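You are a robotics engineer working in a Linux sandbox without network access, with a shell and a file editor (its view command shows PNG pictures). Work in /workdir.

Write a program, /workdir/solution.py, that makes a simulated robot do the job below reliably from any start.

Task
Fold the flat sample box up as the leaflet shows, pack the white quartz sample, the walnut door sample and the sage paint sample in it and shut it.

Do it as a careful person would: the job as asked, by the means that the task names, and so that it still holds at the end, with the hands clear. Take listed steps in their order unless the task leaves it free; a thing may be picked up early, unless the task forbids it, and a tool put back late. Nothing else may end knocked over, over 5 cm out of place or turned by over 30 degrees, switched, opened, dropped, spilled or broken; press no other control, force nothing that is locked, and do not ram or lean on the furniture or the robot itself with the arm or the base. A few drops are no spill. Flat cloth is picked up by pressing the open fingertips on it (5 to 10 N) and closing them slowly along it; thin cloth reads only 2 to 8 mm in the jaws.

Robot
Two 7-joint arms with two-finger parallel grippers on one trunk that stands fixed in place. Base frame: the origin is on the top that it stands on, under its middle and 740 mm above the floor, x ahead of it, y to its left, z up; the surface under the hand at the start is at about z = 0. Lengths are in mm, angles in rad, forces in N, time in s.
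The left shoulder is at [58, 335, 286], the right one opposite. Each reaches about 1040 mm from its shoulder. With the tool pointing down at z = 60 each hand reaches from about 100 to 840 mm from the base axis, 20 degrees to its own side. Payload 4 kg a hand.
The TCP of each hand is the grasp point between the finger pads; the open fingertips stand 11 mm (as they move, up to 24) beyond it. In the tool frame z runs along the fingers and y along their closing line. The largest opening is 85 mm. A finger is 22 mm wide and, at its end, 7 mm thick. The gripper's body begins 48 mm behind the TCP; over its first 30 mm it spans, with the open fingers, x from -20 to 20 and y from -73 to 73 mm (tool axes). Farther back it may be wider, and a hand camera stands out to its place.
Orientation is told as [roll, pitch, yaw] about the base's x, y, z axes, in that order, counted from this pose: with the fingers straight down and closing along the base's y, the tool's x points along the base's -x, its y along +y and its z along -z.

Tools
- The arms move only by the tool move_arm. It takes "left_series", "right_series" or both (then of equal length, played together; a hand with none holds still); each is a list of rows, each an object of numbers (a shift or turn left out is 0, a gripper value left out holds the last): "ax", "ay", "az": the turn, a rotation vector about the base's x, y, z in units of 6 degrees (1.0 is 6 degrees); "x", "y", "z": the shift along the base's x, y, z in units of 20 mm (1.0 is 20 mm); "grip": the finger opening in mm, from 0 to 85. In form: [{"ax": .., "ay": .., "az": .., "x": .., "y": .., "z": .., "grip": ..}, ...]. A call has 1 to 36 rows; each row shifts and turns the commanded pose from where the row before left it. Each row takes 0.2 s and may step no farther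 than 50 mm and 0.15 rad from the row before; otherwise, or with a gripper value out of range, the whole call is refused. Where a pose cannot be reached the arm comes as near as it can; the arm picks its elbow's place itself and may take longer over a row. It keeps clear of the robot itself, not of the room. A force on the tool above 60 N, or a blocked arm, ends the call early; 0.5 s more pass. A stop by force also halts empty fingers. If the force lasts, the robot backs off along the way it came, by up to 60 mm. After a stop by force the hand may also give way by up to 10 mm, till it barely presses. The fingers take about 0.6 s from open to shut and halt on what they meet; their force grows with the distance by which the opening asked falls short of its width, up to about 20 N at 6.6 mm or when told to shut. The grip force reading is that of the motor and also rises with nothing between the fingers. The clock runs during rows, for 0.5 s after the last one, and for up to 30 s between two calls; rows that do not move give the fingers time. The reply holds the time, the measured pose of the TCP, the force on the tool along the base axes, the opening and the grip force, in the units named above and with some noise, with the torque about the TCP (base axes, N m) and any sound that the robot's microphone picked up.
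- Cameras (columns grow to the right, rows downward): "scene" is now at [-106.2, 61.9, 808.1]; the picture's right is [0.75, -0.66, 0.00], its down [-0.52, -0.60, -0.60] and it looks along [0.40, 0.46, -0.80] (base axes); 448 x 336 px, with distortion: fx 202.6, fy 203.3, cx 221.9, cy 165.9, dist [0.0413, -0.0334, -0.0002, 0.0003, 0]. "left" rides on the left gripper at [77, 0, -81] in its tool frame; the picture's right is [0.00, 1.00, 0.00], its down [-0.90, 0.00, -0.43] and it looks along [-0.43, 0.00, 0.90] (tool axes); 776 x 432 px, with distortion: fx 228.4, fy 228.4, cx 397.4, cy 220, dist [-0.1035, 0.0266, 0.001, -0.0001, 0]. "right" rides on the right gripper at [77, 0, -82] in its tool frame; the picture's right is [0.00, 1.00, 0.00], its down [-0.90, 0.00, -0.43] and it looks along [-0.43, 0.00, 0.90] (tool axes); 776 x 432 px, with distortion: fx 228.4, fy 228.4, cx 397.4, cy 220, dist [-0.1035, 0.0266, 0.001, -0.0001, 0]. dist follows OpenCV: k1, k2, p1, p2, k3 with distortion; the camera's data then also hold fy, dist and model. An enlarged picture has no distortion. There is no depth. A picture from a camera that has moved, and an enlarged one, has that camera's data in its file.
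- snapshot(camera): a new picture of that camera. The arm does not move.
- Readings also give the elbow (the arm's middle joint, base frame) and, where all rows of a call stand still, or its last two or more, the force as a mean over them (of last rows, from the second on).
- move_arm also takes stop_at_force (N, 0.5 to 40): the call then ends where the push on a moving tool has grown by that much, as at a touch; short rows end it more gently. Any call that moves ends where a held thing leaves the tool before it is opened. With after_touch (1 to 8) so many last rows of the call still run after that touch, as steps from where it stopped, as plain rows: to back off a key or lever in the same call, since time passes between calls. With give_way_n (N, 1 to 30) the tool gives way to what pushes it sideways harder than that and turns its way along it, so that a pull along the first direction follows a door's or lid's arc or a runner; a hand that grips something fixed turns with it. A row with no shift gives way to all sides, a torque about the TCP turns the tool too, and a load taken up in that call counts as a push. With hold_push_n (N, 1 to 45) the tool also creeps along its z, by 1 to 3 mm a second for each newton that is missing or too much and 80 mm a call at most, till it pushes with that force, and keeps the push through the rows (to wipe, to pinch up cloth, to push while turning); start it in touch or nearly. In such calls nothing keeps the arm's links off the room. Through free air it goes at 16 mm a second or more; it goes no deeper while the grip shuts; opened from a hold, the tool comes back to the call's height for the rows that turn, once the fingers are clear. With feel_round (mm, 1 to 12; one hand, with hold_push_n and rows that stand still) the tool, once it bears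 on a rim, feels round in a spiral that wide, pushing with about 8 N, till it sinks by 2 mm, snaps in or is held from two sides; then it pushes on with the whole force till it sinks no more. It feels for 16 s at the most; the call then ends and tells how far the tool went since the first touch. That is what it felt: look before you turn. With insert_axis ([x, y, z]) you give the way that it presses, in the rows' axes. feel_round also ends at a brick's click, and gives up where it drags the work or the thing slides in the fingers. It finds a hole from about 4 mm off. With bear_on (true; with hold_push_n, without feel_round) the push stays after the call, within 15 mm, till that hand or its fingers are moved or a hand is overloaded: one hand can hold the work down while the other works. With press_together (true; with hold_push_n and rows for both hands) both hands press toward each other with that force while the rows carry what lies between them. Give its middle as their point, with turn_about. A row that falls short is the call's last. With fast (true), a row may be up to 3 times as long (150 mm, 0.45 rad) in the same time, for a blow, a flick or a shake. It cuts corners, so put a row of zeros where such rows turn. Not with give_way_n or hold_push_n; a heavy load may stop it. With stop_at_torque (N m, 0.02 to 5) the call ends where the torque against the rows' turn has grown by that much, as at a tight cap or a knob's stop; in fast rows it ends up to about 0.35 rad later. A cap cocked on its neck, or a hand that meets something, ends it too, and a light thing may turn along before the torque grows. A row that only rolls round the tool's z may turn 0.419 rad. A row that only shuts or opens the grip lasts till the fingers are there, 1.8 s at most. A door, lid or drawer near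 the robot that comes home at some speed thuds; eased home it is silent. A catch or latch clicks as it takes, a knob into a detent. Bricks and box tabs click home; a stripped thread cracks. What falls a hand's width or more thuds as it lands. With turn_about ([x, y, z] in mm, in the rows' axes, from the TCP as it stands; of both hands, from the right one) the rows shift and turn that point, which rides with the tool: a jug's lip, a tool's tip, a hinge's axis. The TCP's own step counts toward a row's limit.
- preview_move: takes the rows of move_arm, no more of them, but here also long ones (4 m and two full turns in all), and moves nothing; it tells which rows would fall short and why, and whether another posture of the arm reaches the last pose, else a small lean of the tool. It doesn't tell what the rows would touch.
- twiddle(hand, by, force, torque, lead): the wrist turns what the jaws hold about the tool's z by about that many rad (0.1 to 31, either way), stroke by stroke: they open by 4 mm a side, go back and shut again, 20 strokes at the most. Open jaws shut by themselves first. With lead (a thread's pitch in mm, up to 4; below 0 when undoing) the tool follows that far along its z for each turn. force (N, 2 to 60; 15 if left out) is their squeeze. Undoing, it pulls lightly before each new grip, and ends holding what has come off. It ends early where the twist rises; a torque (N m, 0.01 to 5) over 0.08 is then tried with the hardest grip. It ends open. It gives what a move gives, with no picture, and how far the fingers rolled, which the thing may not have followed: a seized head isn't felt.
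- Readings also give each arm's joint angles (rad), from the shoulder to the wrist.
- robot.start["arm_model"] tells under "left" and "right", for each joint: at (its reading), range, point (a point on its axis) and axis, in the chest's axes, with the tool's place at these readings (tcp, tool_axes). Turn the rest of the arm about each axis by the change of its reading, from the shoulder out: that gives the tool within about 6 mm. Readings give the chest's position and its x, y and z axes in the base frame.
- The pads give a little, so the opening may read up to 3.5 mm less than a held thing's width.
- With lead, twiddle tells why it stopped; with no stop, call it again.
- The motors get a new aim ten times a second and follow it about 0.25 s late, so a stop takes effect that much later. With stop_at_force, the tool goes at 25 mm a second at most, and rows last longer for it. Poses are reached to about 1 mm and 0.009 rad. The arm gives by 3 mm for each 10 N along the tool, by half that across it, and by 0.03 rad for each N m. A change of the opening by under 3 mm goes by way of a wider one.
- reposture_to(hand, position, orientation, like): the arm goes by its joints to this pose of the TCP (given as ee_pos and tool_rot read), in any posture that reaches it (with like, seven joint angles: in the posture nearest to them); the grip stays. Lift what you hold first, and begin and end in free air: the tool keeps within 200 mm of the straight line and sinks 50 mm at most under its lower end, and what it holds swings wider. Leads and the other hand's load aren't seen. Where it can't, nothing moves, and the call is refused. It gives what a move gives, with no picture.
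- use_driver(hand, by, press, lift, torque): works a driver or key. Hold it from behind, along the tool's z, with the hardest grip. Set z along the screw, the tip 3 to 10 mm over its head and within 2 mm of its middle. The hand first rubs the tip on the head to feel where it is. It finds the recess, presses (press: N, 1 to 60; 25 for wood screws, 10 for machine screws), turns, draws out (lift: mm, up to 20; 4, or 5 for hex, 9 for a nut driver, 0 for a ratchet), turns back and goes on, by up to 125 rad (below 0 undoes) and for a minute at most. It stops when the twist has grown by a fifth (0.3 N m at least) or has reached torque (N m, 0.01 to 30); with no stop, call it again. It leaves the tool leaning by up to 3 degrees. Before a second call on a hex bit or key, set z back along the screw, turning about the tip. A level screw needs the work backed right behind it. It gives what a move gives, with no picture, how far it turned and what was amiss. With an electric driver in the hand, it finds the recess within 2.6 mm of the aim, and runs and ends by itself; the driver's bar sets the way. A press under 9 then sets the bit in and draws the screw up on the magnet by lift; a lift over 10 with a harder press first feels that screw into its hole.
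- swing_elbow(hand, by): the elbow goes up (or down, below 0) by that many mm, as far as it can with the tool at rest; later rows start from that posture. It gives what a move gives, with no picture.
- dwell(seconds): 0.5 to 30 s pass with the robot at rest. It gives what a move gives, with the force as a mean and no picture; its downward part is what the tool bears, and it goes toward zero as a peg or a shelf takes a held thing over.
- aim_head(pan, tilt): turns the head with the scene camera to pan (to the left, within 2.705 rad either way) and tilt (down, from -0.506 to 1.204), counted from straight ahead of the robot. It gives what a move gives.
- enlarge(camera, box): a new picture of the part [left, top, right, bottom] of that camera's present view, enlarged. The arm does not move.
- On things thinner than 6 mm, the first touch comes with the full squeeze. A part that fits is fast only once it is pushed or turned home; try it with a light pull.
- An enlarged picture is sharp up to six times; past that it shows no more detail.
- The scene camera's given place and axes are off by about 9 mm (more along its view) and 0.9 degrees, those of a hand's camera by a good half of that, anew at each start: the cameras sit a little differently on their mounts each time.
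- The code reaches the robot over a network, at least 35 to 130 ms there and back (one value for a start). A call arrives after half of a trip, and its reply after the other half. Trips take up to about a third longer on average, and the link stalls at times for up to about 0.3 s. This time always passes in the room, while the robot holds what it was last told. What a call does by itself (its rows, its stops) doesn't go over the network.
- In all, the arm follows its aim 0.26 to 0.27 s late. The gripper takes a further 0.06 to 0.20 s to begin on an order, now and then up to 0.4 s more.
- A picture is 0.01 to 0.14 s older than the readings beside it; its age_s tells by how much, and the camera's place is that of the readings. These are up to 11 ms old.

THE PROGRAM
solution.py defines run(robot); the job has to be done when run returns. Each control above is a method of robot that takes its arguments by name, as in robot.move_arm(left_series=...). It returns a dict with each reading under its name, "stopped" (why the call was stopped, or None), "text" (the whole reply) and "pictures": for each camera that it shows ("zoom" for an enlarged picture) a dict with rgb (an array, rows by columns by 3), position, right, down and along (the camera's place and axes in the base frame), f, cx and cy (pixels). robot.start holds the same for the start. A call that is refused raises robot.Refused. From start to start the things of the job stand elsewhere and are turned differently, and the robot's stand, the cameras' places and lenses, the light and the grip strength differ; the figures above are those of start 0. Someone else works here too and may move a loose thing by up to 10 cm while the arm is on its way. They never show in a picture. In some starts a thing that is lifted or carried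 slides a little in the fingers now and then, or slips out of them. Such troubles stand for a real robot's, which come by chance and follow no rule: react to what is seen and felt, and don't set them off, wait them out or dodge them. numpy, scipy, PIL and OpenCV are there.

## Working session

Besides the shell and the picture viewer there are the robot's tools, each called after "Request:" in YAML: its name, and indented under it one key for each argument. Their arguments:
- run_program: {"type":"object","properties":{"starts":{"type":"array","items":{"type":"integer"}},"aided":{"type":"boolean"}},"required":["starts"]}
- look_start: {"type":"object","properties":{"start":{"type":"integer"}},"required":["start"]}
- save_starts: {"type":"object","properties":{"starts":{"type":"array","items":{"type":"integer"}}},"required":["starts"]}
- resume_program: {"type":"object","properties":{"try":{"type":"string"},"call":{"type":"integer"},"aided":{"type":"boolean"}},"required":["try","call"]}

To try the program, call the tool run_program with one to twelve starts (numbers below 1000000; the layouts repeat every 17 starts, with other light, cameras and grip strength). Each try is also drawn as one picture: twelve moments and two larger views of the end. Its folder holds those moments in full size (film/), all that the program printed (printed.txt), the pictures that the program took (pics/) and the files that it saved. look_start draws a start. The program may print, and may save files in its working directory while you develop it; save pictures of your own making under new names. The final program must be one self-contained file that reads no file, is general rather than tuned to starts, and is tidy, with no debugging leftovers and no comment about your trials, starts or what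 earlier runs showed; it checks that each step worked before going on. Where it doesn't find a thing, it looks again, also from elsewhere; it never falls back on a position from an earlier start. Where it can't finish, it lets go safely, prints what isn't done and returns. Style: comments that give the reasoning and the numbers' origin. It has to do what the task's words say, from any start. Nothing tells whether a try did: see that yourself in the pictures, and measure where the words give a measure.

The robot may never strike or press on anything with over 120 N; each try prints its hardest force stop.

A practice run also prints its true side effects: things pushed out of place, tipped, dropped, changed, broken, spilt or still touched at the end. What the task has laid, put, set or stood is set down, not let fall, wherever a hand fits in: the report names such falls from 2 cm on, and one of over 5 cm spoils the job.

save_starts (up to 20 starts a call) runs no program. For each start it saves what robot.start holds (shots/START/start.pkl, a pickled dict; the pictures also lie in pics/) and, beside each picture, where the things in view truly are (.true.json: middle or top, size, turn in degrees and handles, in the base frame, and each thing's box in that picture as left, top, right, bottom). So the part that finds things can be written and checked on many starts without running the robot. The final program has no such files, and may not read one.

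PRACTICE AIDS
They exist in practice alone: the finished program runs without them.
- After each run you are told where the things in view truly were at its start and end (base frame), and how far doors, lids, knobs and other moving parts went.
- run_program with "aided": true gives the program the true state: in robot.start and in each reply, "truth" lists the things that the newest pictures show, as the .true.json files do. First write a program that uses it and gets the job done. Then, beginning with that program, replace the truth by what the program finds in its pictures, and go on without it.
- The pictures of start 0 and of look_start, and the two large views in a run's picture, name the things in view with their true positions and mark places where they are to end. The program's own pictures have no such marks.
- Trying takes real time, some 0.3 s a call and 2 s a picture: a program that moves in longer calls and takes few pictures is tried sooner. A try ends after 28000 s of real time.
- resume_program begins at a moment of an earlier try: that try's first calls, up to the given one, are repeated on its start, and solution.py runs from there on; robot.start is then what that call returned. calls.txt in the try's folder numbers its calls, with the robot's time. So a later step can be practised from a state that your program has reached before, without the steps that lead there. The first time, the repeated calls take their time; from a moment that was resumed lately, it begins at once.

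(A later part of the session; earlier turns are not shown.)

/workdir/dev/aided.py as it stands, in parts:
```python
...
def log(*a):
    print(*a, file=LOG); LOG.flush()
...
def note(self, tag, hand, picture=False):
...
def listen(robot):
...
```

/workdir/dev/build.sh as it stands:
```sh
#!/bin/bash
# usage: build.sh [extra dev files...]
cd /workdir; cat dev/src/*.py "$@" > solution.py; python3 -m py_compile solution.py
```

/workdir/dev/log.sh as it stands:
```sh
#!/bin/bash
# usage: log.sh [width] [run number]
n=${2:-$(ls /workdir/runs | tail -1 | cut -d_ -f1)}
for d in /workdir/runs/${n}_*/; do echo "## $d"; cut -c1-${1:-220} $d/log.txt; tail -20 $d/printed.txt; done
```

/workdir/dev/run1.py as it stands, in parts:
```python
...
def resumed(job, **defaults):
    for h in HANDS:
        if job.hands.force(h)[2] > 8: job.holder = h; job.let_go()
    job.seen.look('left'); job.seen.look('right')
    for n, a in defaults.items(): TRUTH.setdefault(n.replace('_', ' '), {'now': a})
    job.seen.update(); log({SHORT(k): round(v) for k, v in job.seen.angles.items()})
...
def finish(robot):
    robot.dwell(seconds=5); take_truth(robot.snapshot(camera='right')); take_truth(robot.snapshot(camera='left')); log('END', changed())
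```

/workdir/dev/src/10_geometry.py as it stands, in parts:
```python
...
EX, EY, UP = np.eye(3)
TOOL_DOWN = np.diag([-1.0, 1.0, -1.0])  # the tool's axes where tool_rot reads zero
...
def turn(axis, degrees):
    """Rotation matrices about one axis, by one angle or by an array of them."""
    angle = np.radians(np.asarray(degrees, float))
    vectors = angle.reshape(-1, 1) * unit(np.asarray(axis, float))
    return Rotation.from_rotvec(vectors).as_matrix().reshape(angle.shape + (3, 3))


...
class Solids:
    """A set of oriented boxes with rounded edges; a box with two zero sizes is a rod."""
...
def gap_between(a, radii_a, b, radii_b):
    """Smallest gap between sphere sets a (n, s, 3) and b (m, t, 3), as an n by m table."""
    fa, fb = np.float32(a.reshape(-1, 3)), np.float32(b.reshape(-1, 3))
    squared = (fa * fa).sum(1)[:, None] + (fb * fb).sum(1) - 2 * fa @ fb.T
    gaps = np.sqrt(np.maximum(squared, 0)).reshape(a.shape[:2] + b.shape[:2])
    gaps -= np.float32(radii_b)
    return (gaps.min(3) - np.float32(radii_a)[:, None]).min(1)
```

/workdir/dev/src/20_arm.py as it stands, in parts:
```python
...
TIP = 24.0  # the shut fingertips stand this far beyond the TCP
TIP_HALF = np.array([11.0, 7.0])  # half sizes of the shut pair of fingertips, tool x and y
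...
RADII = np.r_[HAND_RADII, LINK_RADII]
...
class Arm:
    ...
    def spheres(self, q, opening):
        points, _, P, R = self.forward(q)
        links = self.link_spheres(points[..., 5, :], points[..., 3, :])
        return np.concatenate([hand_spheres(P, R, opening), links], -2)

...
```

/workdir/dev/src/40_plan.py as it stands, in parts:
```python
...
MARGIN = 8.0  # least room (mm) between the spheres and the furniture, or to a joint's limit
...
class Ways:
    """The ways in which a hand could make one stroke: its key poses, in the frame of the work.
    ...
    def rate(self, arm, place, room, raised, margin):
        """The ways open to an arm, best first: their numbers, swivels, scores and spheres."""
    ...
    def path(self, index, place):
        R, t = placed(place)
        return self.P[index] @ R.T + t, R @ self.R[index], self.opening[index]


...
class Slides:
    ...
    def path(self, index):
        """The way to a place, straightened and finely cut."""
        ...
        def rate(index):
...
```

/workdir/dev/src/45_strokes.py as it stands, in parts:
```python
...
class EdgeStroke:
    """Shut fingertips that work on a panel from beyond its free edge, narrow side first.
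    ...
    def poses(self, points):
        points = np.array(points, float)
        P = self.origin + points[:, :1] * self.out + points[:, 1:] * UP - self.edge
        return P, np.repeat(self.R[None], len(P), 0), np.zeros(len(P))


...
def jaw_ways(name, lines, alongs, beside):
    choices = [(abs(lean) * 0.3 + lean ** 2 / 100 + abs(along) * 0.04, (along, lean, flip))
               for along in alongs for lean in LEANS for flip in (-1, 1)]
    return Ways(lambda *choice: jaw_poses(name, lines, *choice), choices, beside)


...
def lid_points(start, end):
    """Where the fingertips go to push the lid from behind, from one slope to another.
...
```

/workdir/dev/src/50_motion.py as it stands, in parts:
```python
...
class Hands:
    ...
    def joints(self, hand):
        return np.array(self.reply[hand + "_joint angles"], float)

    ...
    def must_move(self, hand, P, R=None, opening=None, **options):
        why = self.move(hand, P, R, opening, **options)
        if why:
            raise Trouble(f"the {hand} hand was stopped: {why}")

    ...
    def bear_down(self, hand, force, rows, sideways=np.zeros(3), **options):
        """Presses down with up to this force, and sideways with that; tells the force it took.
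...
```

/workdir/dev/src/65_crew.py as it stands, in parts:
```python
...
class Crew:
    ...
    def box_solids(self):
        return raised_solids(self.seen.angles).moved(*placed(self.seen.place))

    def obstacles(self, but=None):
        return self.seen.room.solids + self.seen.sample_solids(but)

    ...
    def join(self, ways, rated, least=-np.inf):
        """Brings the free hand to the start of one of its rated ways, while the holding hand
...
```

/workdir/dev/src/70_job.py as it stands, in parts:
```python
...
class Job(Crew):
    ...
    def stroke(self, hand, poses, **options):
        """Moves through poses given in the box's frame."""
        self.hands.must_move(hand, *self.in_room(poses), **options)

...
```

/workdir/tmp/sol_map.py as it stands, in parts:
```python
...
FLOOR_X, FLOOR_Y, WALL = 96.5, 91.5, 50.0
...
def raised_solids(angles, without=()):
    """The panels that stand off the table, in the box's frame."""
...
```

```bash
cd /workdir && cat dev/src/40_plan.py; sed -n 1,60p dev/src/20_arm.py
```

```text
# --------------------------------------------------------------------------- planning

SWIVELS = (0.0, -0.45, 0.45)  # elbow places that are tried, in rad from its highest
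MARGIN = 8.0  # least room (mm) between the spheres and the furniture, or to a joint's limit
ARM_GAP = 14.0  # least room between the two arms
HOLD_FORCE = 40.0  # N with which one hand holds the box down, if its arm can bear that
FAIR_SCORE = 30.0  # below this score of a step, the hands lean far or have little room

# The robot's own fixed parts: the arms' columns, the head's foot, its bracket, pole and head.
ROBOT_BODY = Solids([
    solid((60, 330, 145), (0, 0, 145), rounding=52),
    solid((60, -330, 145), (0, 0, 145), rounding=52),
    solid((0, 0, 30), (0, 0, 30), rounding=50),
    solid((-9, 0, 105), (76, 20, 15), rounding=10),
    solid((-79, 0, 452), (0, 0, 357), turn(EY, -13.1), 34),
    solid((-150, 0, 790), (0, 0, 0), rounding=150)])


def on_places(points, places):
    """Points of the box's frame in the room, for any batch of places."""
    R, t = placed(places)
    return points @ np.swapaxes(R, -1, -2) + t[..., None, :]


class Room:
    """What stands still: the furniture, the robot's body, and the table's free edges."""

    def __init__(self, furniture, edges):
        self.furniture, self.solids = furniture, furniture + ROBOT_BODY
        self.edges = np.array(edges, float)  # each: outward normal (x, y), distance from the origin

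    def on_table(self, points):
        return (self.edges[:, 2] - points[..., :2] @ self.edges[:, :2].T).min(-1)

    def box_gap(self, points, places):
        """Room between the box and all this. Flat card passes under the robot's feet."""
        high = points[points[:, 2] > 6]
        gap = self.furniture.distance(on_places(points, places)).min(-1)
        return np.minimum(gap, ROBOT_BODY.distance(on_places(high, places)).min(-1, initial=1e3))


def densify(P, R, opening, step, angle=0.13):
    """Cuts a path of poses into steps of at most `step` mm and `angle` rad, without the first."""
    opening = np.broadcast_to(np.asarray(opening, float), len(P))
    parts = [[], [], []]
    for k in range(1, len(P)):
        swing = rotvec(R[k] @ R[k - 1].T)
        count = int(np.ceil(max(np.linalg.norm(P[k] - P[k - 1]) / step,
                                np.linalg.norm(swing) / angle, 1)))
        t = np.arange(1, count + 1) / count
        parts[0].append(P[k - 1] + t[:, None] * (P[k] - P[k - 1]))
        parts[1].append(Rotation.from_rotvec(t[:, None] * swing).as_matrix() @ R[k - 1])
        parts[2].append(opening[k - 1] + t * (opening[k] - opening[k - 1]))
    return [np.concatenate(part) for part in parts]


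class Ways:
    """The ways in which a hand could make one stroke: its key poses, in the frame of the work.

    `make(*choice)` gives the poses and openings for each of `choices`, (cost, choice) pairs.
    Ways in which the hand would meet the table or `beside` are left out at once.
    """

    def __init__(self, make, choices, beside=Solids(), room=3.0):
        choices, self.beside = list(choices), beside
        P, R, opening = (np.array(a, float) for a in zip(*(make(*c) for _, c in choices)))
        balls = hand_spheres(P, R, opening)
        free = np.minimum(beside.distance(balls), balls[..., 2]) - HAND_RADII
        keep = np.flatnonzero(free[..., FINGER_SPHERES:].min((1, 2)) > room)
        self.P, self.R, self.opening, self.balls = P[keep], R[keep], opening[keep], balls[keep]
        self.tips = self.P + TIP * self.R[..., 2]
        self.cost = np.array([choices[i][0] for i in keep], float)
        self.choices = [choices[i][1] for i in keep]

    def rate(self, arm, place, room, raised, margin):
        """The ways open to an arm, best first: their numbers, swivels, scores and spheres."""
        R, t = placed(place)
        P, rot = self.P @ R.T + t, R @ self.R
        span = np.linalg.norm(P - arm.hand * rot[..., 2] - arm.shoulder, axis=-1)
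        index = np.flatnonzero(((span > 243 + margin) & (span < 722 - margin)).all(1))
        balls = self.balls[index] @ R.T + t
        free = (room.distance(balls) - HAND_RADII).min((1, 2), initial=1e3)
        index, balls, free = (a[free > margin] for a in (index, balls, free))
        found = []
        for swivel in SWIVELS:
            wrist, elbow, spare = arm.elbow(P[index], rot[index], swivel)
            links = arm.link_spheres(wrist, elbow)
            clear = np.minimum((room + raised).distance(links), links[..., 2]) - LINK_RADII
            least = np.minimum(free, np.minimum(clear.min(2), spare).min(1, initial=1e3))
            score = np.minimum(least, 30) - self.cost[index] - 8 * abs(swivel)
            found.append([a[least > margin] for a in (
                index, np.full(len(index), swivel), score, np.concatenate([balls, links], -2))])
        found = [np.concatenate(a) for a in zip(*found)]
        order = np.argsort(-found[2], kind="stable")
        return [a[order] for a in found]

    def path(self, index, place):
        R, t = placed(place)
        return self.P[index] @ R.T + t, R @ self.R[index], self.opening[index]


class Step:
    """One piece of work: what the working hand does, and where the other may hold the box down."""

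    def __init__(self, work, hold, stages, footing, shove=None, workers=HANDS):
        self.work, self.hold, self.workers = work, hold, workers
        self.raised = raised_solids(stages[0])  # standing panels, which the arms have to pass
        self.points = np.vstack([box_points(angles, 40.0) for angles in stages])
        self.footing = footing  # points that have to be over the table
        self.shove = shove  # the force (box's frame) that the work puts on the box, if it matters

    def rate_work(self, arms, worker, place, room, margin):
        return self.work.rate(arms[worker], place, room, self.raised.moved(*placed(place)), margin)

    def spare_hold(self, arm, place, ways, holds):
        """By how much (N) friction outdoes the shove, for these ways and holds.

        The table and the holding fingers each hold 0.4 of the push; less off the shove's line,
        since the box then turns.
        """
        size = np.linalg.norm(self.shove)
        across = np.cross(UP, self.shove / size)
        offset = np.abs(self.work.tips[ways, 1, None] - self.hold.tips[holds, -1]) @ np.abs(across)
        push = np.minimum(arm.bearable(on_places(self.hold.P[holds, -1], place)), HOLD_FORCE)
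        return 0.8 * push / (1 + offset / 110) - size

    def pairs(self, arms, place, room, margin=MARGIN):
        """Who does what and how, best first: (score, worker, way, swivel, hold, swivel)."""
        raised = self.raised.moved(*placed(place))
        found = []
        for worker in self.workers:
            ways, swivels, scores, balls = self.rate_work(arms, worker, place, room, margin)
            if not len(ways):
                continue
            if self.hold is None:
                found += [(s + 55, worker, w, v, None, None)
                          for w, v, s in zip(ways, swivels, scores)]
                continue
            holds = self.hold.rate(arms[OTHER[worker]], place, room, raised, margin)
            if not len(holds[0]):
                continue
            # A spread of each hand's ways is compared, to keep the table of gaps small.
            mine, theirs = spread(len(ways), 10), spread(len(holds[0]), 60)
            swept = balls[mine].reshape(len(mine), -1, 3)
            gaps = gap_between(swept, np.tile(RADII, balls.shape[1]), holds[3][theirs, -1], RADII)
            total = scores[mine, None] + holds[2][theirs] + 0.5 * np.minimum(gaps, 50)
            fits = gaps > ARM_GAP + margin - MARGIN
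            if self.shove is not None:
                spare = self.spare_hold(arms[OTHER[worker]], place, ways[mine], holds[0][theirs])
                total, fits = total - 2 * np.clip(10 - spare, 0, None), fits & (spare > 1)
            for i, j in zip(*np.nonzero(fits)):
                found.append((total[i, j], worker, ways[mine[i]], swivels[mine[i]],
                              holds[0][theirs[j]], holds[1][theirs[j]]))
        return sorted(found, key=lambda pair: -pair[0])

    def score(self, arms, place, room, margin=MARGIN):
        """How well the step can be done with the box in this place; None if not at all."""
        if (room.box_gap(self.points, place) < margin - 4
                or room.on_table(on_places(self.footing, place)).min() < margin):
            return None
        pairs = self.pairs(arms, place, room.solids, margin)
        return pairs[0][0] if pairs else None


def spread(count, most):
    """At most `most` indices below `count`, thickest near the start."""
    if count <= most:
        return np.arange(count)
    t = np.arange(most)
    return t + ((count - most) * (t / (most - 1)) ** 2).astype(int)


def posture_room(arm, q, opening, around, working=False):
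    """Least room (mm) of postures to the table, `around`, the joints' ends and the arm itself."""
    balls = arm.spheres(q, opening)
    height = balls[..., 2].copy()
    if working:
        height[..., :len(HAND_RADII)] = 1e3  # the hand's own height is part of the stroke
    free = np.minimum(around.distance(balls), height) - RADII
    hand, upper = balls[..., :len(HAND_RADII) - 2, None, :], balls[..., None, -len(UPPER_ARM):, :]
    own = np.linalg.norm(hand - upper, axis=-1) - HAND_RADII[:-2, None] - RADII[-len(UPPER_ARM):]
    return np.minimum(np.minimum(free.min(-1), own.min((-1, -2))), arm.joint_room(q) + MARGIN / 2)


def arm_solids(arm, q, opening):
    """An arm at rest as an obstacle to the other one."""
    return Solids(solid(c, (0, 0, 0), rounding=r + ARM_GAP - MARGIN)
                  for c, r in zip(arm.spheres(q, opening), RADII))


def joint_line(a, b, step=0.05):
    return np.linspace(a, b, int(np.abs(b - a).max() / step) + 2)


def find_route(arm, start, goal, room_of, rng):
    """Joint waypoints round everything that room_of sees, or None: two trees grown to meet."""
    ends = room_of(np.array([start, goal])) - 1.5

    def free(a, b):
        # Away from its ends a route keeps twice the usual room, since it is driven fast.
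        line = joint_line(a, b)
        gone = np.stack([np.abs(line - q).max(1) for q in (start, goal)], 1)
        return (room_of(line) > np.minimum(ends + 40 * gone, 2 * MARGIN).min(1)).all()

    def raised(q, by):
        _, _, P, R = arm.forward(q)
        P = P + np.linspace(0, by, 8)[:, None] * UP
        return arm.follow(q, P, np.broadcast_to(R, (8, 3, 3)))[0][-1]

    if free(start, goal):
        return [start, goal]
    trees = [[(start, None)], [(goal, None)]]
    for tree in trees:  # straight up is nearly always the way out
        for by in (70, 70, 80, 80):
            higher = raised(tree[-1][0], by)
            if free(tree[-1][0], higher):
                tree.append((higher, len(tree) - 1))

    def branch(tree, i):
        return [] if i is None else branch(tree, tree[i][1]) + [tree[i][0]]

    def meeting():
        for i, j in sorted(itertools.product(*(range(len(t)) for t in trees)), key=sum):
            yield i, j
        for n in range(900):
            side = n % 2
            aim = start + rng.random() * (goal - start) + rng.normal(0, 0.3 + n / 600, 7)
            near = int(np.argmin([np.abs(q - aim).max() for q, _ in trees[side]]))
            base = trees[side][near][0]
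            new = base + (aim - base) * min(1, 0.5 / np.abs(aim - base).max())
            if free(base, new):
                trees[side].append((new, near))
                other = int(np.argmin([np.abs(q - new).max() for q, _ in trees[1 - side]]))
                yield (other, len(trees[1]) - 1) if side else (len(trees[0]) - 1, other)

    for i, j in meeting():
        if free(trees[0][i][0], trees[1][j][0]):
            route = branch(trees[0], i) + branch(trees[1], j)[::-1]
            short = [0]
            while short[-1] < len(route) - 1:
                short.append(next(k for k in range(len(route) - 1, short[-1], -1)
                                  if k == short[-1] + 1 or free(route[short[-1]], route[k])))
            return [route[k] for k in short]
    return None


class Slides:
    """All the places to which the box can be slid from where it lies, and the shortest ways."""

    CELL, TURN = 20.0, 7.5
    ARM = 3.5  # mm of travel that count as much as a degree of turn
    FLOOR = np.array([(x, y, 0) for x in (-60, 60) for y in (-60, 60)], float)

    def __init__(self, room, angles, place):
        self.room, self.points = room, box_points(angles, 36.0)
        count = np.array([61, 61, round(360 / self.TURN)])
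        origin = (30, 30, 0)
        cells = np.stack(np.indices(count), -1) - origin
        self.places = (place + cells * [self.CELL, self.CELL, self.TURN]).reshape(-1, 3)
        self.coarse = (cells % 2 == 0).all(-1).ravel()
        self.start = np.ravel_multi_index(origin, count)
        middles = self.places * [1, 1, 0]
        maybe = np.flatnonzero((room.on_table(middles) > 60)
                               & (room.furniture.distance(middles) > FLOOR_Y))
        self.gaps = np.full(len(self.places), -1.0)
        for part in np.array_split(maybe, len(maybe) // 4000 + 1):
            self.gaps[part] = self.gap(self.places[part])
        self.gaps[self.start] = max(self.gaps[self.start], 5.0)
        toll = 1 + np.clip(30 - self.gaps, 0, None) ** 2 / 60
        number, rows, columns, costs = np.arange(len(toll)).reshape(count), [], [], []
        for move in itertools.product((-1, 0, 1), repeat=3):
            if move > (0, 0, 0):
                inner = (slice(1, -1), slice(1, -1))
                a, b = number[inner].ravel(), np.roll(number, move, (0, 1, 2))[inner].ravel()
                free = np.minimum(self.gaps[a], self.gaps[b]) > 4
                length = np.linalg.norm(np.multiply(move, [self.CELL, self.CELL, self.TURN * self.ARM]))
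                rows.append(a[free])
                columns.append(b[free])
                costs.append(length * (toll[a[free]] + toll[b[free]]) / 2)
        graph = sparse.csr_matrix((np.concatenate(costs), (np.concatenate(rows), np.concatenate(columns))),
                                  shape=(len(toll),) * 2)
        self.costs, self.before = csgraph.dijkstra(graph, False, self.start, True)

    def gap(self, places):
        footing = self.room.on_table(on_places(self.FLOOR, places)).min(-1)
        return np.minimum(self.room.box_gap(self.points, places), footing)

    def line(self, a, b):
        size = np.linalg.norm((b - a) * [1, 1, self.ARM])
        return np.linspace(a, b, int(size / 15) + 2)

    def path(self, index):
        """The way to a place, straightened and finely cut."""
        cells = [index]
        while cells[0] != self.start:
            cells.insert(0, self.before[cells[0]])
        places = self.places[cells]
        places[:, 2] = np.degrees(np.unwrap(np.radians(places[:, 2])))
        path, i = [places[:1]], 0
        while i < len(cells) - 1:
            j = next(j for j in range(len(cells) - 1, i, -1) if j == i + 1
                     or self.gap(self.line(places[i], places[j])).min()
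                     > min(self.gaps[cells[i:j + 1]].min() - 2, 22))
            path.append(self.line(places[i], places[j])[1:])
            i = j
        return np.vstack(path)

    def best_for(self, steps, arms, elsewhere):
        """The place that suits the first step and as many after it as can be, or None."""
        def rate(index):
            scores = []
            for step in steps:
                score = step.score(arms, self.places[index], self.room, 2 * MARGIN)
                if score is None or scores and score < FAIR_SCORE:
                    break
                scores.append(score)
            if not scores:
                return None
            return 7 * len(scores) + min(scores) + np.mean(scores) / 2 - self.costs[index] / 60

        reached = np.isfinite(self.costs) & (self.gaps > 14) & (self.costs >= 50 * elsewhere)
        worth = {i: rate(i) for i in np.flatnonzero(reached & self.coarse)}
        for _ in range(2):  # then the finer cells round the best ones
            found = sorted((i for i in worth if worth[i] is not None), key=worth.get)
            for best in found[-3:]:
                apart = np.abs(self.places - self.places[best])
                near = (apart[:, :2].max(1) < 1.5 * self.CELL) & (np.abs(wrap(apart[:, 2])) < 1.5 * self.TURN)
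                worth.update({i: rate(i) for i in np.flatnonzero(near & reached) if i not in worth})
        return max((i for i in worth if worth[i] is not None), key=worth.get, default=None)


# --------------------------------------------------------------------------- the arms

TIP = 24.0  # the shut fingertips stand this far beyond the TCP
TIP_HALF = np.array([11.0, 7.0])  # half sizes of the shut pair of fingertips, tool x and y

# Spheres round the hand, measured in pictures of it: x, y when shut, y when open, z, radius
# (tool frame). The first FINGER_SPHERES are the fingers' ends, which are meant to touch things.
HAND_SPHERES = np.array(
    [(0, s * shut, s * wide, z, r) for shut, wide, z, r in
     [(1, 47, 14, 10), (2, 50, 0, 12), (14, 52, -20, 16), (30, 58, -40, 19), (43, 57, -59, 20),
      (24, 52, -78, 22)] for s in (-1, 1)]
    + [(0, 0, 0, -66, 24), (0, 0, 0, -110, 40), (0, 0, 0, -150, 44), (84, 0, 0, -97, 24),
       (54, 0, 0, -100, 22), (-36, 0, 0, -104, 26), (54, 24, 24, -155, 28),
       (54, -24, -24, -155, 28), (0, 0, 0, -200, 42), (0, 0, 0, -255, 44), (0, 0, 0, -309, 52)],
    float)
FINGER_SPHERES = 4
# Spheres along the forearm (wrist to elbow) and the upper arm (elbow to shoulder).
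FOREARM = np.array([0.2, 0.4, 0.6, 0.8, 1.0])
UPPER_ARM = np.array([0.17, 0.34, 0.51, 0.68])
HAND_RADII = HAND_SPHERES[:, 4]
LINK_RADII = np.array([44, 44, 46, 50, 62, 54, 52, 52, 54], float)
RADII = np.r_[HAND_RADII, LINK_RADII]

# How far the joints give (mm per N and square mm of lever), measured by pressing on a table, and
# how far the tool does (mm per N). The robot calls an arm blocked once its joints give by 27 mm.
JOINT_GIVE = np.array([1.13] * 4 + [1.43] * 3) * 1e-6
TOOL_GIVE = np.array([0.15, 0.15, 0.3])
MOST_GIVE = 23.0


def tip_reach(opening):
    """How far the fingertips stand beyond the TCP: they swing on links 57.5 mm long."""
    return np.sqrt(57.5 ** 2 - (np.asarray(opening) / 2 - 5.5) ** 2) - 33.2


def hand_spheres(P, R, opening):
    """Middles of the hand's spheres for TCP poses of any batch shape."""
    share = np.broadcast_to(np.asarray(opening, float) / 85.0, P.shape[:-1])[..., None]
    x, shut, wide, z = HAND_SPHERES[:, :4].T
    shorter = (TIP - tip_reach(85.0 * share)) * (z > -10)
    local = np.stack([x + 0 * share, shut + (wide - shut) * share, z - shorter], -1)
    return P[..., None, :] + local @ np.swapaxes(R, -1, -2)


class Arm:
    """Kinematics of one arm, from the model that the robot reports; all of it takes batches."""

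    def __init__(self, start, hand):
        model = start["arm_model"][hand]
        chest = np.array(start["chest position"], float)
        points = np.vstack([model["point"], model["tcp"]]) + chest
        axes, tool = np.array(model["axis"], float), np.array(model["tool_axes"], float).T
        for i in range(6, -1, -1):  # undo the joints: the arm then points straight up
            back = turn(axes[i], -np.degrees(model["at"][i]))
            points[i + 1:] = points[i] + (points[i + 1:] - points[i]) @ back.T
            axes[i + 1:] = axes[i + 1:] @ back.T
            tool = back @ tool
        self.foot, self.offsets, self.tool = points[0], np.diff(points, axis=0), tool
```

```bash
cd /workdir && tail -9 runs/051_start9/calls.txt; cat > dev/x6.py <<'EOF'
START = 9
def run(robot):
    listen(robot); job = Job(robot); h = job.hands
    resumed(job, front_wall=89.5, wall_top=93, inner_wall=86, left_front_ear=89.5, right_front_ear=89.5, left_side=91, right_side=91, left_back_ear=94, right_back_ear=91, lid_flap=88, left_lid_wing=100, right_lid_wing=100)
    job.holder = 'left'
    lines = [(45, 120, 40, 0), (45, 75, 40, 0), (-10, 75, 40, 0), (-7, 64, 40, 0)]
    ways = jaw_ways('front wall', lines, (0, -40, 40), Solids())
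    way = job.join(ways, ways.rate(job.arms['right'], job.seen.place, job.obstacles(), Solids(), MARGIN))
    log(way, ways.choices[way])
    P, R, O = ways.path(way, job.seen.place)
    h.must_move('right', P[:2], R[:2], 0, step=15.); job.note('ready', 'right')
    h.must_move('right', P[2], step=6.); job.note('tucked', 'right')
    edge = EdgeStroke('back wall', 0, 0, -1)
    job.stroke('left', edge.poses(lid_points(160, 163)), step=5.); job.note('163', 'left')
    h.must_move('right', P[3], step=6.); job.note('tucked', 'right')
    job.stroke('left', edge.poses(lid_points(163, 169)), step=5.); job.note('169', 'left')
    h.must_move('right', P[[1, 0]], step=15.); job.note('away', 'right')
    for a in (173, 177, 180):
        job.stroke('left', edge.poses(lid_points(a - 3, a)[-1:]), step=4.); job.note(str(a), 'left')
    h.bear_down('left', 15., 30); job.note('pressed', 'left', True)
    p = lid_points(177, 180)[-1]
    for up in (2, 8, 16, 30, 50):
        job.stroke('left', edge.poses([p + (0, up)]), step=3.); job.note(f'up {up}', 'left', True)
    finish(robot)
PICS = True
EOF
dev/build.sh dev/truthroom.py dev/aided.py dev/run1.py dev/x6.py
```

```text
482 994.0 s move_arm
483 995.4 s move_arm
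484 996.9 s move_arm
485 998.3 s move_arm
486 999.8 s move_arm
487 1001.2 s move_arm
488 1006.9 s dwell
489 1007.0 s snapshot
490 1007.1 s snapshot
```

Request:
resume_program:
  try: "051_start9"
  call: 486
  aided: true

```text
start 9: the program crashed; ended at 1000 s after 2 calls; force stops 0; side effects: sample box lid is still touched; picture: runs/052_start9/film.png
truly, at the start (base frame, mm): flat sample box middle [312.0, 362.0, 2.0], turned 108.0 degrees; white quartz sample middle [632.0, 616.0, 10.0], turned -45.0 degrees; flat sample box inside top [310.0, 361.0, 3.0], turned 108.0 degrees; walnut door sample middle [423.0, 663.0, 10.0], turned 16.0 degrees; sage paint sample middle [600.0, 354.0, 10.0], turned -135.0 degrees; sample box leaflet middle [364.0, 30.0, 133.0], turned -142.0 degrees; flat sample box right front ear middle [392.0, 511.0, 2.0], turned to -0.0 degrees (shut 90.0, open 0.0); flat sample box wall top middle [456.0, 408.0, 2.0], turned to -0.0 degrees (shut 90.0, open 0.0); flat sample box front wall middle [428.0, 399.0, 2.0], turned to -0.0 degrees (shut 90.0, open 0.0); flat sample box inner wall middle [483.0, 417.0, 2.0], turned to 0.0 degrees (shut 90.0, open 0.0); flat sample box right side middle [276.0, 473.0, 2.0], turned to 0.0 degrees (shut 90.0, open 0.0); flat sample box left front ear middle [465.0, 288.0, 2.0], turned to -0.0 degrees (shut 90.0, open 0.0); flat sample box left side middle [348.0, 250.0, 2.0], turned to 0.0 degrees (shut 90.0, open 0.0); flat sample box left back ear middle [233.0, 213.0, 2.0], turned to 0.0 degrees (shut 90.0, open 0.0); flat sample box right back ear middle [160.0, 435.0, 2.0], turned to 0.0 degrees (shut 90.0, open 0.0); flat sample box back wall middle [196.0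, 324.0, 2.0], turned to -0.0 degrees (shut 90.0, open 0.0)
truly, at the end (base frame, mm): flat sample box middle [359.0, 359.0, 2.0], turned 34.0 degrees; walnut door sample middle [423.0, 663.0, 10.0], turned 16.0 degrees; sage paint sample middle [720.0, 480.0, 10.0], turned -135.0 degrees; flat sample box lid middle [353.0, 368.0, 84.0], turned to 69.1 degrees (shut 90.0, open 0.0); flat sample box lid flap middle [405.0, 290.0, 97.0], turned to 88.1 degrees (shut 90.0, open 0.0); flat sample box wall top middle [410.0, 281.0, 52.0], turned to 92.8 degrees (shut 90.0, open 0.0); flat sample box left lid wing middle [289.0, 313.0, 67.0], turned to 100.0 degrees (shut 90.0, open 0.0); flat sample box front wall middle [412.0, 278.0, 27.0], turned to 89.5 degrees (shut 90.0, open 0.0); flat sample box left side middle [283.0, 309.0, 27.0], turned to 91.1 degrees (shut 90.0, open 0.0); flat sample box right side middle [434.0, 410.0, 27.0], turned to 90.9 degrees (shut 90.0, open 0.0); sample box leaflet middle [364.0, 30.0, 133.0], turned -142.0 degrees
truly, parts that move: flat sample box right front ear turns from 90 (shut) to 0 (open) degrees: -0 at the start, -0 to -0 on the way, -0 at the end; flat sample box wall top turns from 90 (shut) to 0 (open) degrees: -0 at the start, -0 to 92.8 on the way, 92.8 at the end; flat sample box front wall turns from 90 (shut) to 0 (open) degrees: -0 at the start, -0 to 89.5 on the way, 89.5 at the end; flat sample box inner wall turns from 90 (shut) to 0 (open) degrees: 0 at the start, 0 to 86.4 on the way, 86.4 at the end; flat sample box right side turns from 90 (shut) to 0 (open) degrees: 0 at the start, 0 to 91 on the way, 90.9 at the end; flat sample box left front ear turns from 90 (shut) to 0 (open) degrees: -0 at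 the start, -0 to -0 on the way, -0 at the end; flat sample box left side turns from 90 (shut) to 0 (open) degrees: 0 at the start, 0 to 91.1 on the way, 91.1 at the end; flat sample box left back ear turns from 90 (shut) to 0 (open) degrees: 0 at the start, 0 to 93.2 on the way, 93.2 at the end
Traceback (most recent call last):
  File "solution.py", line 1919, in run
    log(way, ways.choices[way])
             ~~~~~~~~~~~~^^^^^
TypeError: list indices must be integers or slices, not NoneType
```

```bash
cd /workdir; dev/log.sh 220 | grep -v " lift l\| lift r" | head -120
```

```text
## /workdir/runs/052_start9/
{'lid': 69, 'flap': 88, 'wt': 93, 'llw': 100, 'rlw': 100, 'iw': 86, 'fw': 90, 'ls': 91, 'rs': 91, 'bw': 90, 'lbe': 93, 'lfe': 90, 'rfe': 90, 'rbe': 91}
Traceback (most recent call last):
  File "solution.py", line 1919, in run
    log(way, ways.choices[way])
             ~~~~~~~~~~~~^^^^^
TypeError: list indices must be integers or slices, not NoneType
```

```bash
cd /workdir && cat > dev/x6.py <<'EOF'
START = 9
def tuck_poses(points, along, heading, lean, roll):
    R = turn(UP, heading) @ turn(EY, lean) @ turn(UP, roll) @ TOOL_DOWN
    tips = np.array([(FLOOR_X + x, along, z) for x, z in points]) + np.abs(R[:, :2]) @ TIP_HALF * [1, 0, 1]
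    return tips - TIP * R[:, 2], np.repeat(R[None], len(tips), 0), np.zeros(len(tips))
def run(robot):
    listen(robot); job = Job(robot); h = job.hands
    resumed(job, front_wall=89.5, wall_top=93, inner_wall=86, left_front_ear=89.5, right_front_ear=89.5, left_side=91, right_side=91, left_back_ear=94, right_back_ear=91, lid_flap=88, left_lid_wing=100, right_lid_wing=100)
    job.holder = 'left'
    pts = [(25, 110), (25, 72), (-17, 72), (-14, 62)]
    ways = Ways(lambda *c: tuck_poses(pts, *c), [(abs(l) * .1, (a, hd, l, r)) for a in (0, -45, 45) for hd in range(-75, 76, 15) for l in (25, 38, 50) for r in (0, 90, 180, 270)])
    rated = ways.rate(job.arms['right'], job.seen.place, job.obstacles(), Solids(), MARGIN)
    holding = job.arms['left'].spheres(h.joints('left'), 0)[None]
    balls = rated[3]
    log(len(ways.P), len(rated[0]))
    gaps = gap_between(balls.reshape(len(balls), -1, 3), np.tile(RADII, balls.shape[1]), holding, RADII)[:, 0]
    log([(ways.choices[rated[0][i]], round(gaps[i])) for i in np.argsort(-gaps)[:10]])
    way = job.join(ways, rated)
    log(way, ways.choices[way])
    P, R, O = ways.path(way, job.seen.place)
    h.must_move('right', P[:2], R[:2], 0, step=15.); job.note('ready', 'right')
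    h.must_move('right', P[2], step=6.); job.note('tucked', 'right')
    edge = EdgeStroke('back wall', 0, 0, -1)
    job.stroke('left', edge.poses(lid_points(160, 163)), step=5.); job.note('163', 'left')
    h.must_move('right', P[3], step=6.); job.note('tucked', 'right')
    job.stroke('left', edge.poses(lid_points(163, 169)), step=5.); job.note('169', 'left')
    h.must_move('right', P[[1, 0]], step=15.); job.note('away', 'right')
    for a in (173, 177, 180):
        job.stroke('left', edge.poses(lid_points(a - 3, a)[-1:]), step=4.); job.note(str(a), 'left')
    h.bear_down('left', 15., 30); job.note('pressed', 'left', True)
    p = lid_points(177, 180)[-1]
    for up in (2, 8, 16, 30, 50):
        job.stroke('left', edge.poses([p + (0, up)]), step=3.); job.note(f'up {up}', 'left', True)
    finish(robot)
PICS = True
EOF
dev/build.sh dev/truthroom.py dev/aided.py dev/run1.py dev/x6.py
```

```text
(no output)
```

Request:
resume_program:
  try: "051_start9"
  call: 486
  aided: true

```text
start 9: the program ran to its end; ended at 1043 s after 28 calls; force stops 0; side effects: sample box lid is still touched; picture: runs/053_start9/film.png
truly, at the start (base frame, mm): flat sample box middle [312.0, 362.0, 2.0], turned 108.0 degrees; white quartz sample middle [632.0, 616.0, 10.0], turned -45.0 degrees; flat sample box inside top [310.0, 361.0, 3.0], turned 108.0 degrees; walnut door sample middle [423.0, 663.0, 10.0], turned 16.0 degrees; sage paint sample middle [600.0, 354.0, 10.0], turned -135.0 degrees; sample box leaflet middle [364.0, 30.0, 133.0], turned -142.0 degrees; flat sample box right front ear middle [392.0, 511.0, 2.0], turned to -0.0 degrees (shut 90.0, open 0.0); flat sample box wall top middle [456.0, 408.0, 2.0], turned to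 -0.0 degrees (shut 90.0, open 0.0); flat sample box front wall middle [428.0, 399.0, 2.0], turned to -0.0 degrees (shut 90.0, open 0.0); flat sample box inner wall middle [483.0, 417.0, 2.0], turned to 0.0 degrees (shut 90.0, open 0.0); flat sample box right side middle [276.0, 473.0, 2.0], turned to 0.0 degrees (shut 90.0, open 0.0); flat sample box left front ear middle [465.0, 288.0, 2.0], turned to -0.0 degrees (shut 90.0, open 0.0); flat sample box left side middle [348.0, 250.0, 2.0], turned to 0.0 degrees (shut 90.0, open 0.0); flat sample box left back ear middle [233.0, 213.0, 2.0], turned to 0.0 degrees (shut 90.0, open 0.0); flat sample box right back ear middle [160.0, 435.0, 2.0], turned to 0.0 degrees (shut 90.0, open 0.0); flat sample box back wall middle [196.0, 324.0, 2.0], turned to -0.0 degrees (shut 90.0, open 0.0)
truly, at the end (base frame, mm): flat sample box middle [392.0, 366.0, 2.0], turned 41.0 degrees; white quartz sample middle [357.0, 409.0, 13.0], turned -139.0 degrees; flat sample box inside top [391.0, 368.0, 3.0], turned 41.0 degrees; walnut door sample middle [423.0, 663.0, 10.0], turned 16.0 degrees; sage paint sample middle [720.0, 480.0, 10.0], turned -135.0 degrees; flat sample box lid middle [382.0, 378.0, 85.0], turned to 73.5 degrees (shut 90.0, open 0.0); flat sample box lid flap middle [452.0, 298.0, 119.0], turned to 19.4 degrees (shut 90.0, open 0.0); flat sample box left lid wing middle [326.0, 315.0, 68.0], turned to 100.1 degrees (shut 90.0, open 0.0); flat sample box wall top middle [454.0, 296.0, 52.0], turned to 92.7 degrees (shut 90.0, open 0.0); flat sample box left side middle [324.0, 306.0, 27.0], turned to 91.1 degrees (shut 90.0, open 0.0); flat sample box left front ear middle [407.0, 255.0, 26.0], turned to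 89.6 degrees (shut 90.0, open 0.0); flat sample box inner wall middle [451.0, 299.0, 27.0], turned to 86.5 degrees (shut 90.0, open 0.0); flat sample box front wall middle [456.0, 294.0, 27.0], turned to 89.5 degrees (shut 90.0, open 0.0); flat sample box right lid wing middle [452.0, 425.0, 68.0], turned to 99.7 degrees (shut 90.0, open 0.0); flat sample box back wall middle [327.0, 441.0, 27.0], turned to 85.4 degrees (shut 90.0, open 0.0); flat sample box right side middle [461.0, 426.0, 27.0], turned to 90.9 degrees (shut 90.0, open 0.0)
truly, parts that move: flat sample box right front ear turns from 90 (shut) to 0 (open) degrees: -0 at the start, -0 to -0 on the way, -0 at the end; flat sample box wall top turns from 90 (shut) to 0 (open) degrees: -0 at the start, -0 to 92.8 on the way, 92.7 at the end; flat sample box front wall turns from 90 (shut) to 0 (open) degrees: -0 at the start, -0 to 89.5 on the way, 89.5 at the end; flat sample box inner wall turns from 90 (shut) to 0 (open) degrees: 0 at the start, 0 to 86.5 on the way, 86.5 at the end; flat sample box right side turns from 90 (shut) to 0 (open) degrees: 0 at the start, 0 to 90.9 on the way, 90.9 at the end; flat sample box left front ear turns from 90 (shut) to 0 (open) degrees: -0 at the start, -0 to 89.6 on the way, 89.6 at the end; flat sample box left side turns from 90 (shut) to 0 (open) degrees: 0 at the start, 0 to 91.1 on the way, 91.1 at the end; flat sample box left back ear turns from 90 (shut) to 0 (open) degrees: 0 at the start, 0 to 0 on the way, 0 at the end
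```

```bash
cd /workdir; dev/log.sh 320 | grep -v " lift l\| lift r" | head -120
```

```text
## /workdir/runs/053_start9/
{'lid': 69, 'flap': 88, 'wt': 93, 'llw': 100, 'iw': 86, 'fw': 90, 'ls': 91, 'rs': 91, 'lfe': 90, 'rfe': 90, 'lbe': 94, 'rbe': 91, 'rlw': 100}
396 80
[((-45, -75, 50, 90), 44), ((-45, -75, 50, 90), 44), ((-45, -75, 50, 90), 44), ((-45, -75, 38, 180), 42), ((-45, -75, 38, 180), 42), ((-45, -75, 38, 180), 42), ((-45, -75, 50, 0), 33), ((-45, -75, 50, 0), 33), ((-45, -75, 50, 0), 33), ((-45, -75, 38, 90), 25)]
138 (-45, -75, 38, 180)
 1010 ready r tip=131,-46,80 e=1,-1,1 F=0,0,1 w=0 oF=0,1,1  fw=90 iw=86 lbe=94 lfe=90 llw=100 ls=91 lid=65 flap=88 rbe=91 rfe=90 rlw=100 rs=91 wt=93 box=[391. 358. -43.]t0
 1012 tucked r tip=91,-43,78 e=2,2,-1 F=2,0,-2 w=0 oF=-3,0,2  llw=109 lid=69 box=[389. 366. -50.]t0
 1014 163 l tip=28,0,98 e=-1,0,2 F=-3,0,4 w=0 oF=4,0,-3  llw=112 lid=72 box=[389. 367. -51.]t0
 1015 tucked r tip=91,-44,69 e=-1,1,1 F=0,0,0 w=0 oF=0,0,1  llw=108 lid=74
 1016 169 l tip=32,1,85 e=-1,1,3 F=-3,-1,7 w=0 oF=4,-1,0  llw=115 lid=78 flap=87 box=[389. 368. -51.]t0
 1019 away r tip=131,-44,117 e=0,1,0 F=1,0,0 w=0 oF=0,-1,1  llw=100 lid=77 flap=81 box=[392. 367. -49.]t0
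 1020 173 l tip=33,1,81 e=-2,1,9 F=-6,-2,22 w=0 oF=-1,-1,0  fw=89 flap=80
 1022 177 l tip=33,1,80 e=-3,0,19 F=-13,-7,48 w=0 oF=0,-1,1  flap=79 box=[392. 366. -49.]t0
 1022 180 l tip=37,1,58 e=1,1,4 F=0,-1,9 w=0 oF=0,1,-1  fw=90 lid=88 flap=23
 1029 pressed l tip=35,1,55 e=0,0,0 F=0,1,14 w=0 oF=0,0,0  bw=89 lid=90 flap=-10
 1030 up 2 l tip=35,1,55 e=-1,1,-1 F=-1,3,11 w=0 oF=0,1,0  
 1031 up 8 l tip=34,-2,56 e=0,0,0 F=-1,1,2 w=0 oF=0,0,0  flap=5
 1033 up 16 l tip=36,-1,70 e=0,-1,-1 F=0,-1,1 w=0 oF=0,1,0  bw=87 lid=86 flap=19
 1035 up 30 l tip=36,-1,84 e=0,-1,0 F=0,0,1 w=0 oF=0,0,0  bw=86 lid=80
 1037 up 50 l tip=36,0,104 e=0,0,0 F=0,0,0 w=0 oF=0,0,0  bw=85 lid=73
END lid=74
```

```bash
cd /workdir && python3 - <<'EOF'
s=open('dev/x6.py').read()
s=s.replace("for r in (0, 90, 180, 270)])","for r in (0, 90, 180, 270)], raised_solids(job.seen.angles), room=4.)")
s=s.replace("range(-75, 76, 15) for l in (25, 38, 50)","range(-45, 46, 15) for l in (14, 25, 38, 50)").replace("job.obstacles(), Solids(), MARGIN","job.obstacles(), job.box_solids(), MARGIN").replace("(25, 110), (25, 72)","(35, 130), (30, 72)")
s=s.replace("    way = job.join(ways, rated)\n","""    globals()['ARM_GAP'] = 0.
    way = job.join(ways, rated)
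""")
open('dev/x6.py','w').write(s)
EOF
dev/build.sh dev/truthroom.py dev/aided.py dev/run1.py dev/x6.py
```

```text
(no output)
```

Request:
resume_program:
  try: "051_start9"
  call: 486
  aided: true

```text
start 9: the program crashed; ended at 1000 s after 2 calls; force stops 0; side effects: sample box lid is still touched; picture: runs/054_start9/film.png
truly, at the start (base frame, mm): flat sample box middle [312.0, 362.0, 2.0], turned 108.0 degrees; white quartz sample middle [632.0, 616.0, 10.0], turned -45.0 degrees; flat sample box inside top [310.0, 361.0, 3.0], turned 108.0 degrees; walnut door sample middle [423.0, 663.0, 10.0], turned 16.0 degrees; sage paint sample middle [600.0, 354.0, 10.0], turned -135.0 degrees; sample box leaflet middle [364.0, 30.0, 133.0], turned -142.0 degrees; flat sample box right front ear middle [392.0, 511.0, 2.0], turned to -0.0 degrees (shut 90.0, open 0.0); flat sample box wall top middle [456.0, 408.0, 2.0], turned to -0.0 degrees (shut 90.0, open 0.0); flat sample box front wall middle [428.0, 399.0, 2.0], turned to -0.0 degrees (shut 90.0, open 0.0); flat sample box inner wall middle [483.0, 417.0, 2.0], turned to 0.0 degrees (shut 90.0, open 0.0); flat sample box right side middle [276.0, 473.0, 2.0], turned to 0.0 degrees (shut 90.0, open 0.0); flat sample box left front ear middle [465.0, 288.0, 2.0], turned to -0.0 degrees (shut 90.0, open 0.0); flat sample box left side middle [348.0, 250.0, 2.0], turned to 0.0 degrees (shut 90.0, open 0.0); flat sample box left back ear middle [233.0, 213.0, 2.0], turned to 0.0 degrees (shut 90.0, open 0.0); flat sample box right back ear middle [160.0, 435.0, 2.0], turned to 0.0 degrees (shut 90.0, open 0.0); flat sample box back wall middle [196.0, 324.0, 2.0], turned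 to -0.0 degrees (shut 90.0, open 0.0)
truly, at the end (base frame, mm): flat sample box middle [359.0, 359.0, 2.0], turned 34.0 degrees; walnut door sample middle [423.0, 663.0, 10.0], turned 16.0 degrees; sage paint sample middle [720.0, 480.0, 10.0], turned -135.0 degrees; flat sample box lid middle [353.0, 368.0, 84.0], turned to 69.1 degrees (shut 90.0, open 0.0); flat sample box lid flap middle [405.0, 290.0, 97.0], turned to 88.1 degrees (shut 90.0, open 0.0); flat sample box wall top middle [410.0, 281.0, 52.0], turned to 92.8 degrees (shut 90.0, open 0.0); flat sample box left lid wing middle [289.0, 313.0, 67.0], turned to 100.0 degrees (shut 90.0, open 0.0); flat sample box front wall middle [412.0, 278.0, 27.0], turned to 89.5 degrees (shut 90.0, open 0.0); flat sample box left side middle [283.0, 309.0, 27.0], turned to 91.1 degrees (shut 90.0, open 0.0); flat sample box right side middle [434.0, 410.0, 27.0], turned to 90.9 degrees (shut 90.0, open 0.0); sample box leaflet middle [364.0, 30.0, 133.0], turned -142.0 degrees
truly, parts that move: flat sample box right front ear turns from 90 (shut) to 0 (open) degrees: -0 at the start, -0 to -0 on the way, -0 at the end; flat sample box wall top turns from 90 (shut) to 0 (open) degrees: -0 at the start, -0 to 92.8 on the way, 92.8 at the end; flat sample box front wall turns from 90 (shut) to 0 (open) degrees: -0 at the start, -0 to 89.5 on the way, 89.5 at the end; flat sample box inner wall turns from 90 (shut) to 0 (open) degrees: 0 at the start, 0 to 86.4 on the way, 86.4 at the end; flat sample box right side turns from 90 (shut) to 0 (open) degrees: 0 at the start, 0 to 90.9 on the way, 90.9 at the end; flat sample box left front ear turns from 90 (shut) to 0 (open) degrees: -0 at the start, -0 to -0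 on the way, -0 at the end; flat sample box left side turns from 90 (shut) to 0 (open) degrees: 0 at the start, 0 to 91.1 on the way, 91.1 at the end; flat sample box left back ear turns from 90 (shut) to 0 (open) degrees: 0 at the start, 0 to 0 on the way, 0 at the end
Traceback (most recent call last):
  File "solution.py", line 1930, in run
    log(way, ways.choices[way])
             ~~~~~~~~~~~~^^^^^
TypeError: list indices must be integers or slices, not NoneType
```

```bash
cd /workdir; dev/log.sh 320 | grep -v " lift l\| lift r" | head -120
```

```text
## /workdir/runs/054_start9/
{'lid': 69, 'flap': 88, 'wt': 93, 'llw': 100, 'iw': 86, 'fw': 90, 'ls': 91, 'rs': 91, 'lfe': 90, 'rfe': 90, 'lbe': 94, 'rbe': 91, 'rlw': 100}
336 36
[((-45, -30, 14, 90), -8), ((-45, -30, 14, 90), -8), ((-45, -30, 14, 90), -8), ((-45, -45, 14, 90), -10), ((-45, -45, 14, 90), -10), ((-45, -45, 14, 90), -10), ((-45, -30, 14, 0), -30), ((-45, -30, 14, 0), -30), ((-45, -30, 14, 0), -30), ((-45, -45, 14, 0), -31)]
Traceback (most recent call last):
  File "solution.py", line 1930, in run
    log(way, ways.choices[way])
             ~~~~~~~~~~~~^^^^^
TypeError: list indices must be integers or slices, not NoneType
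```

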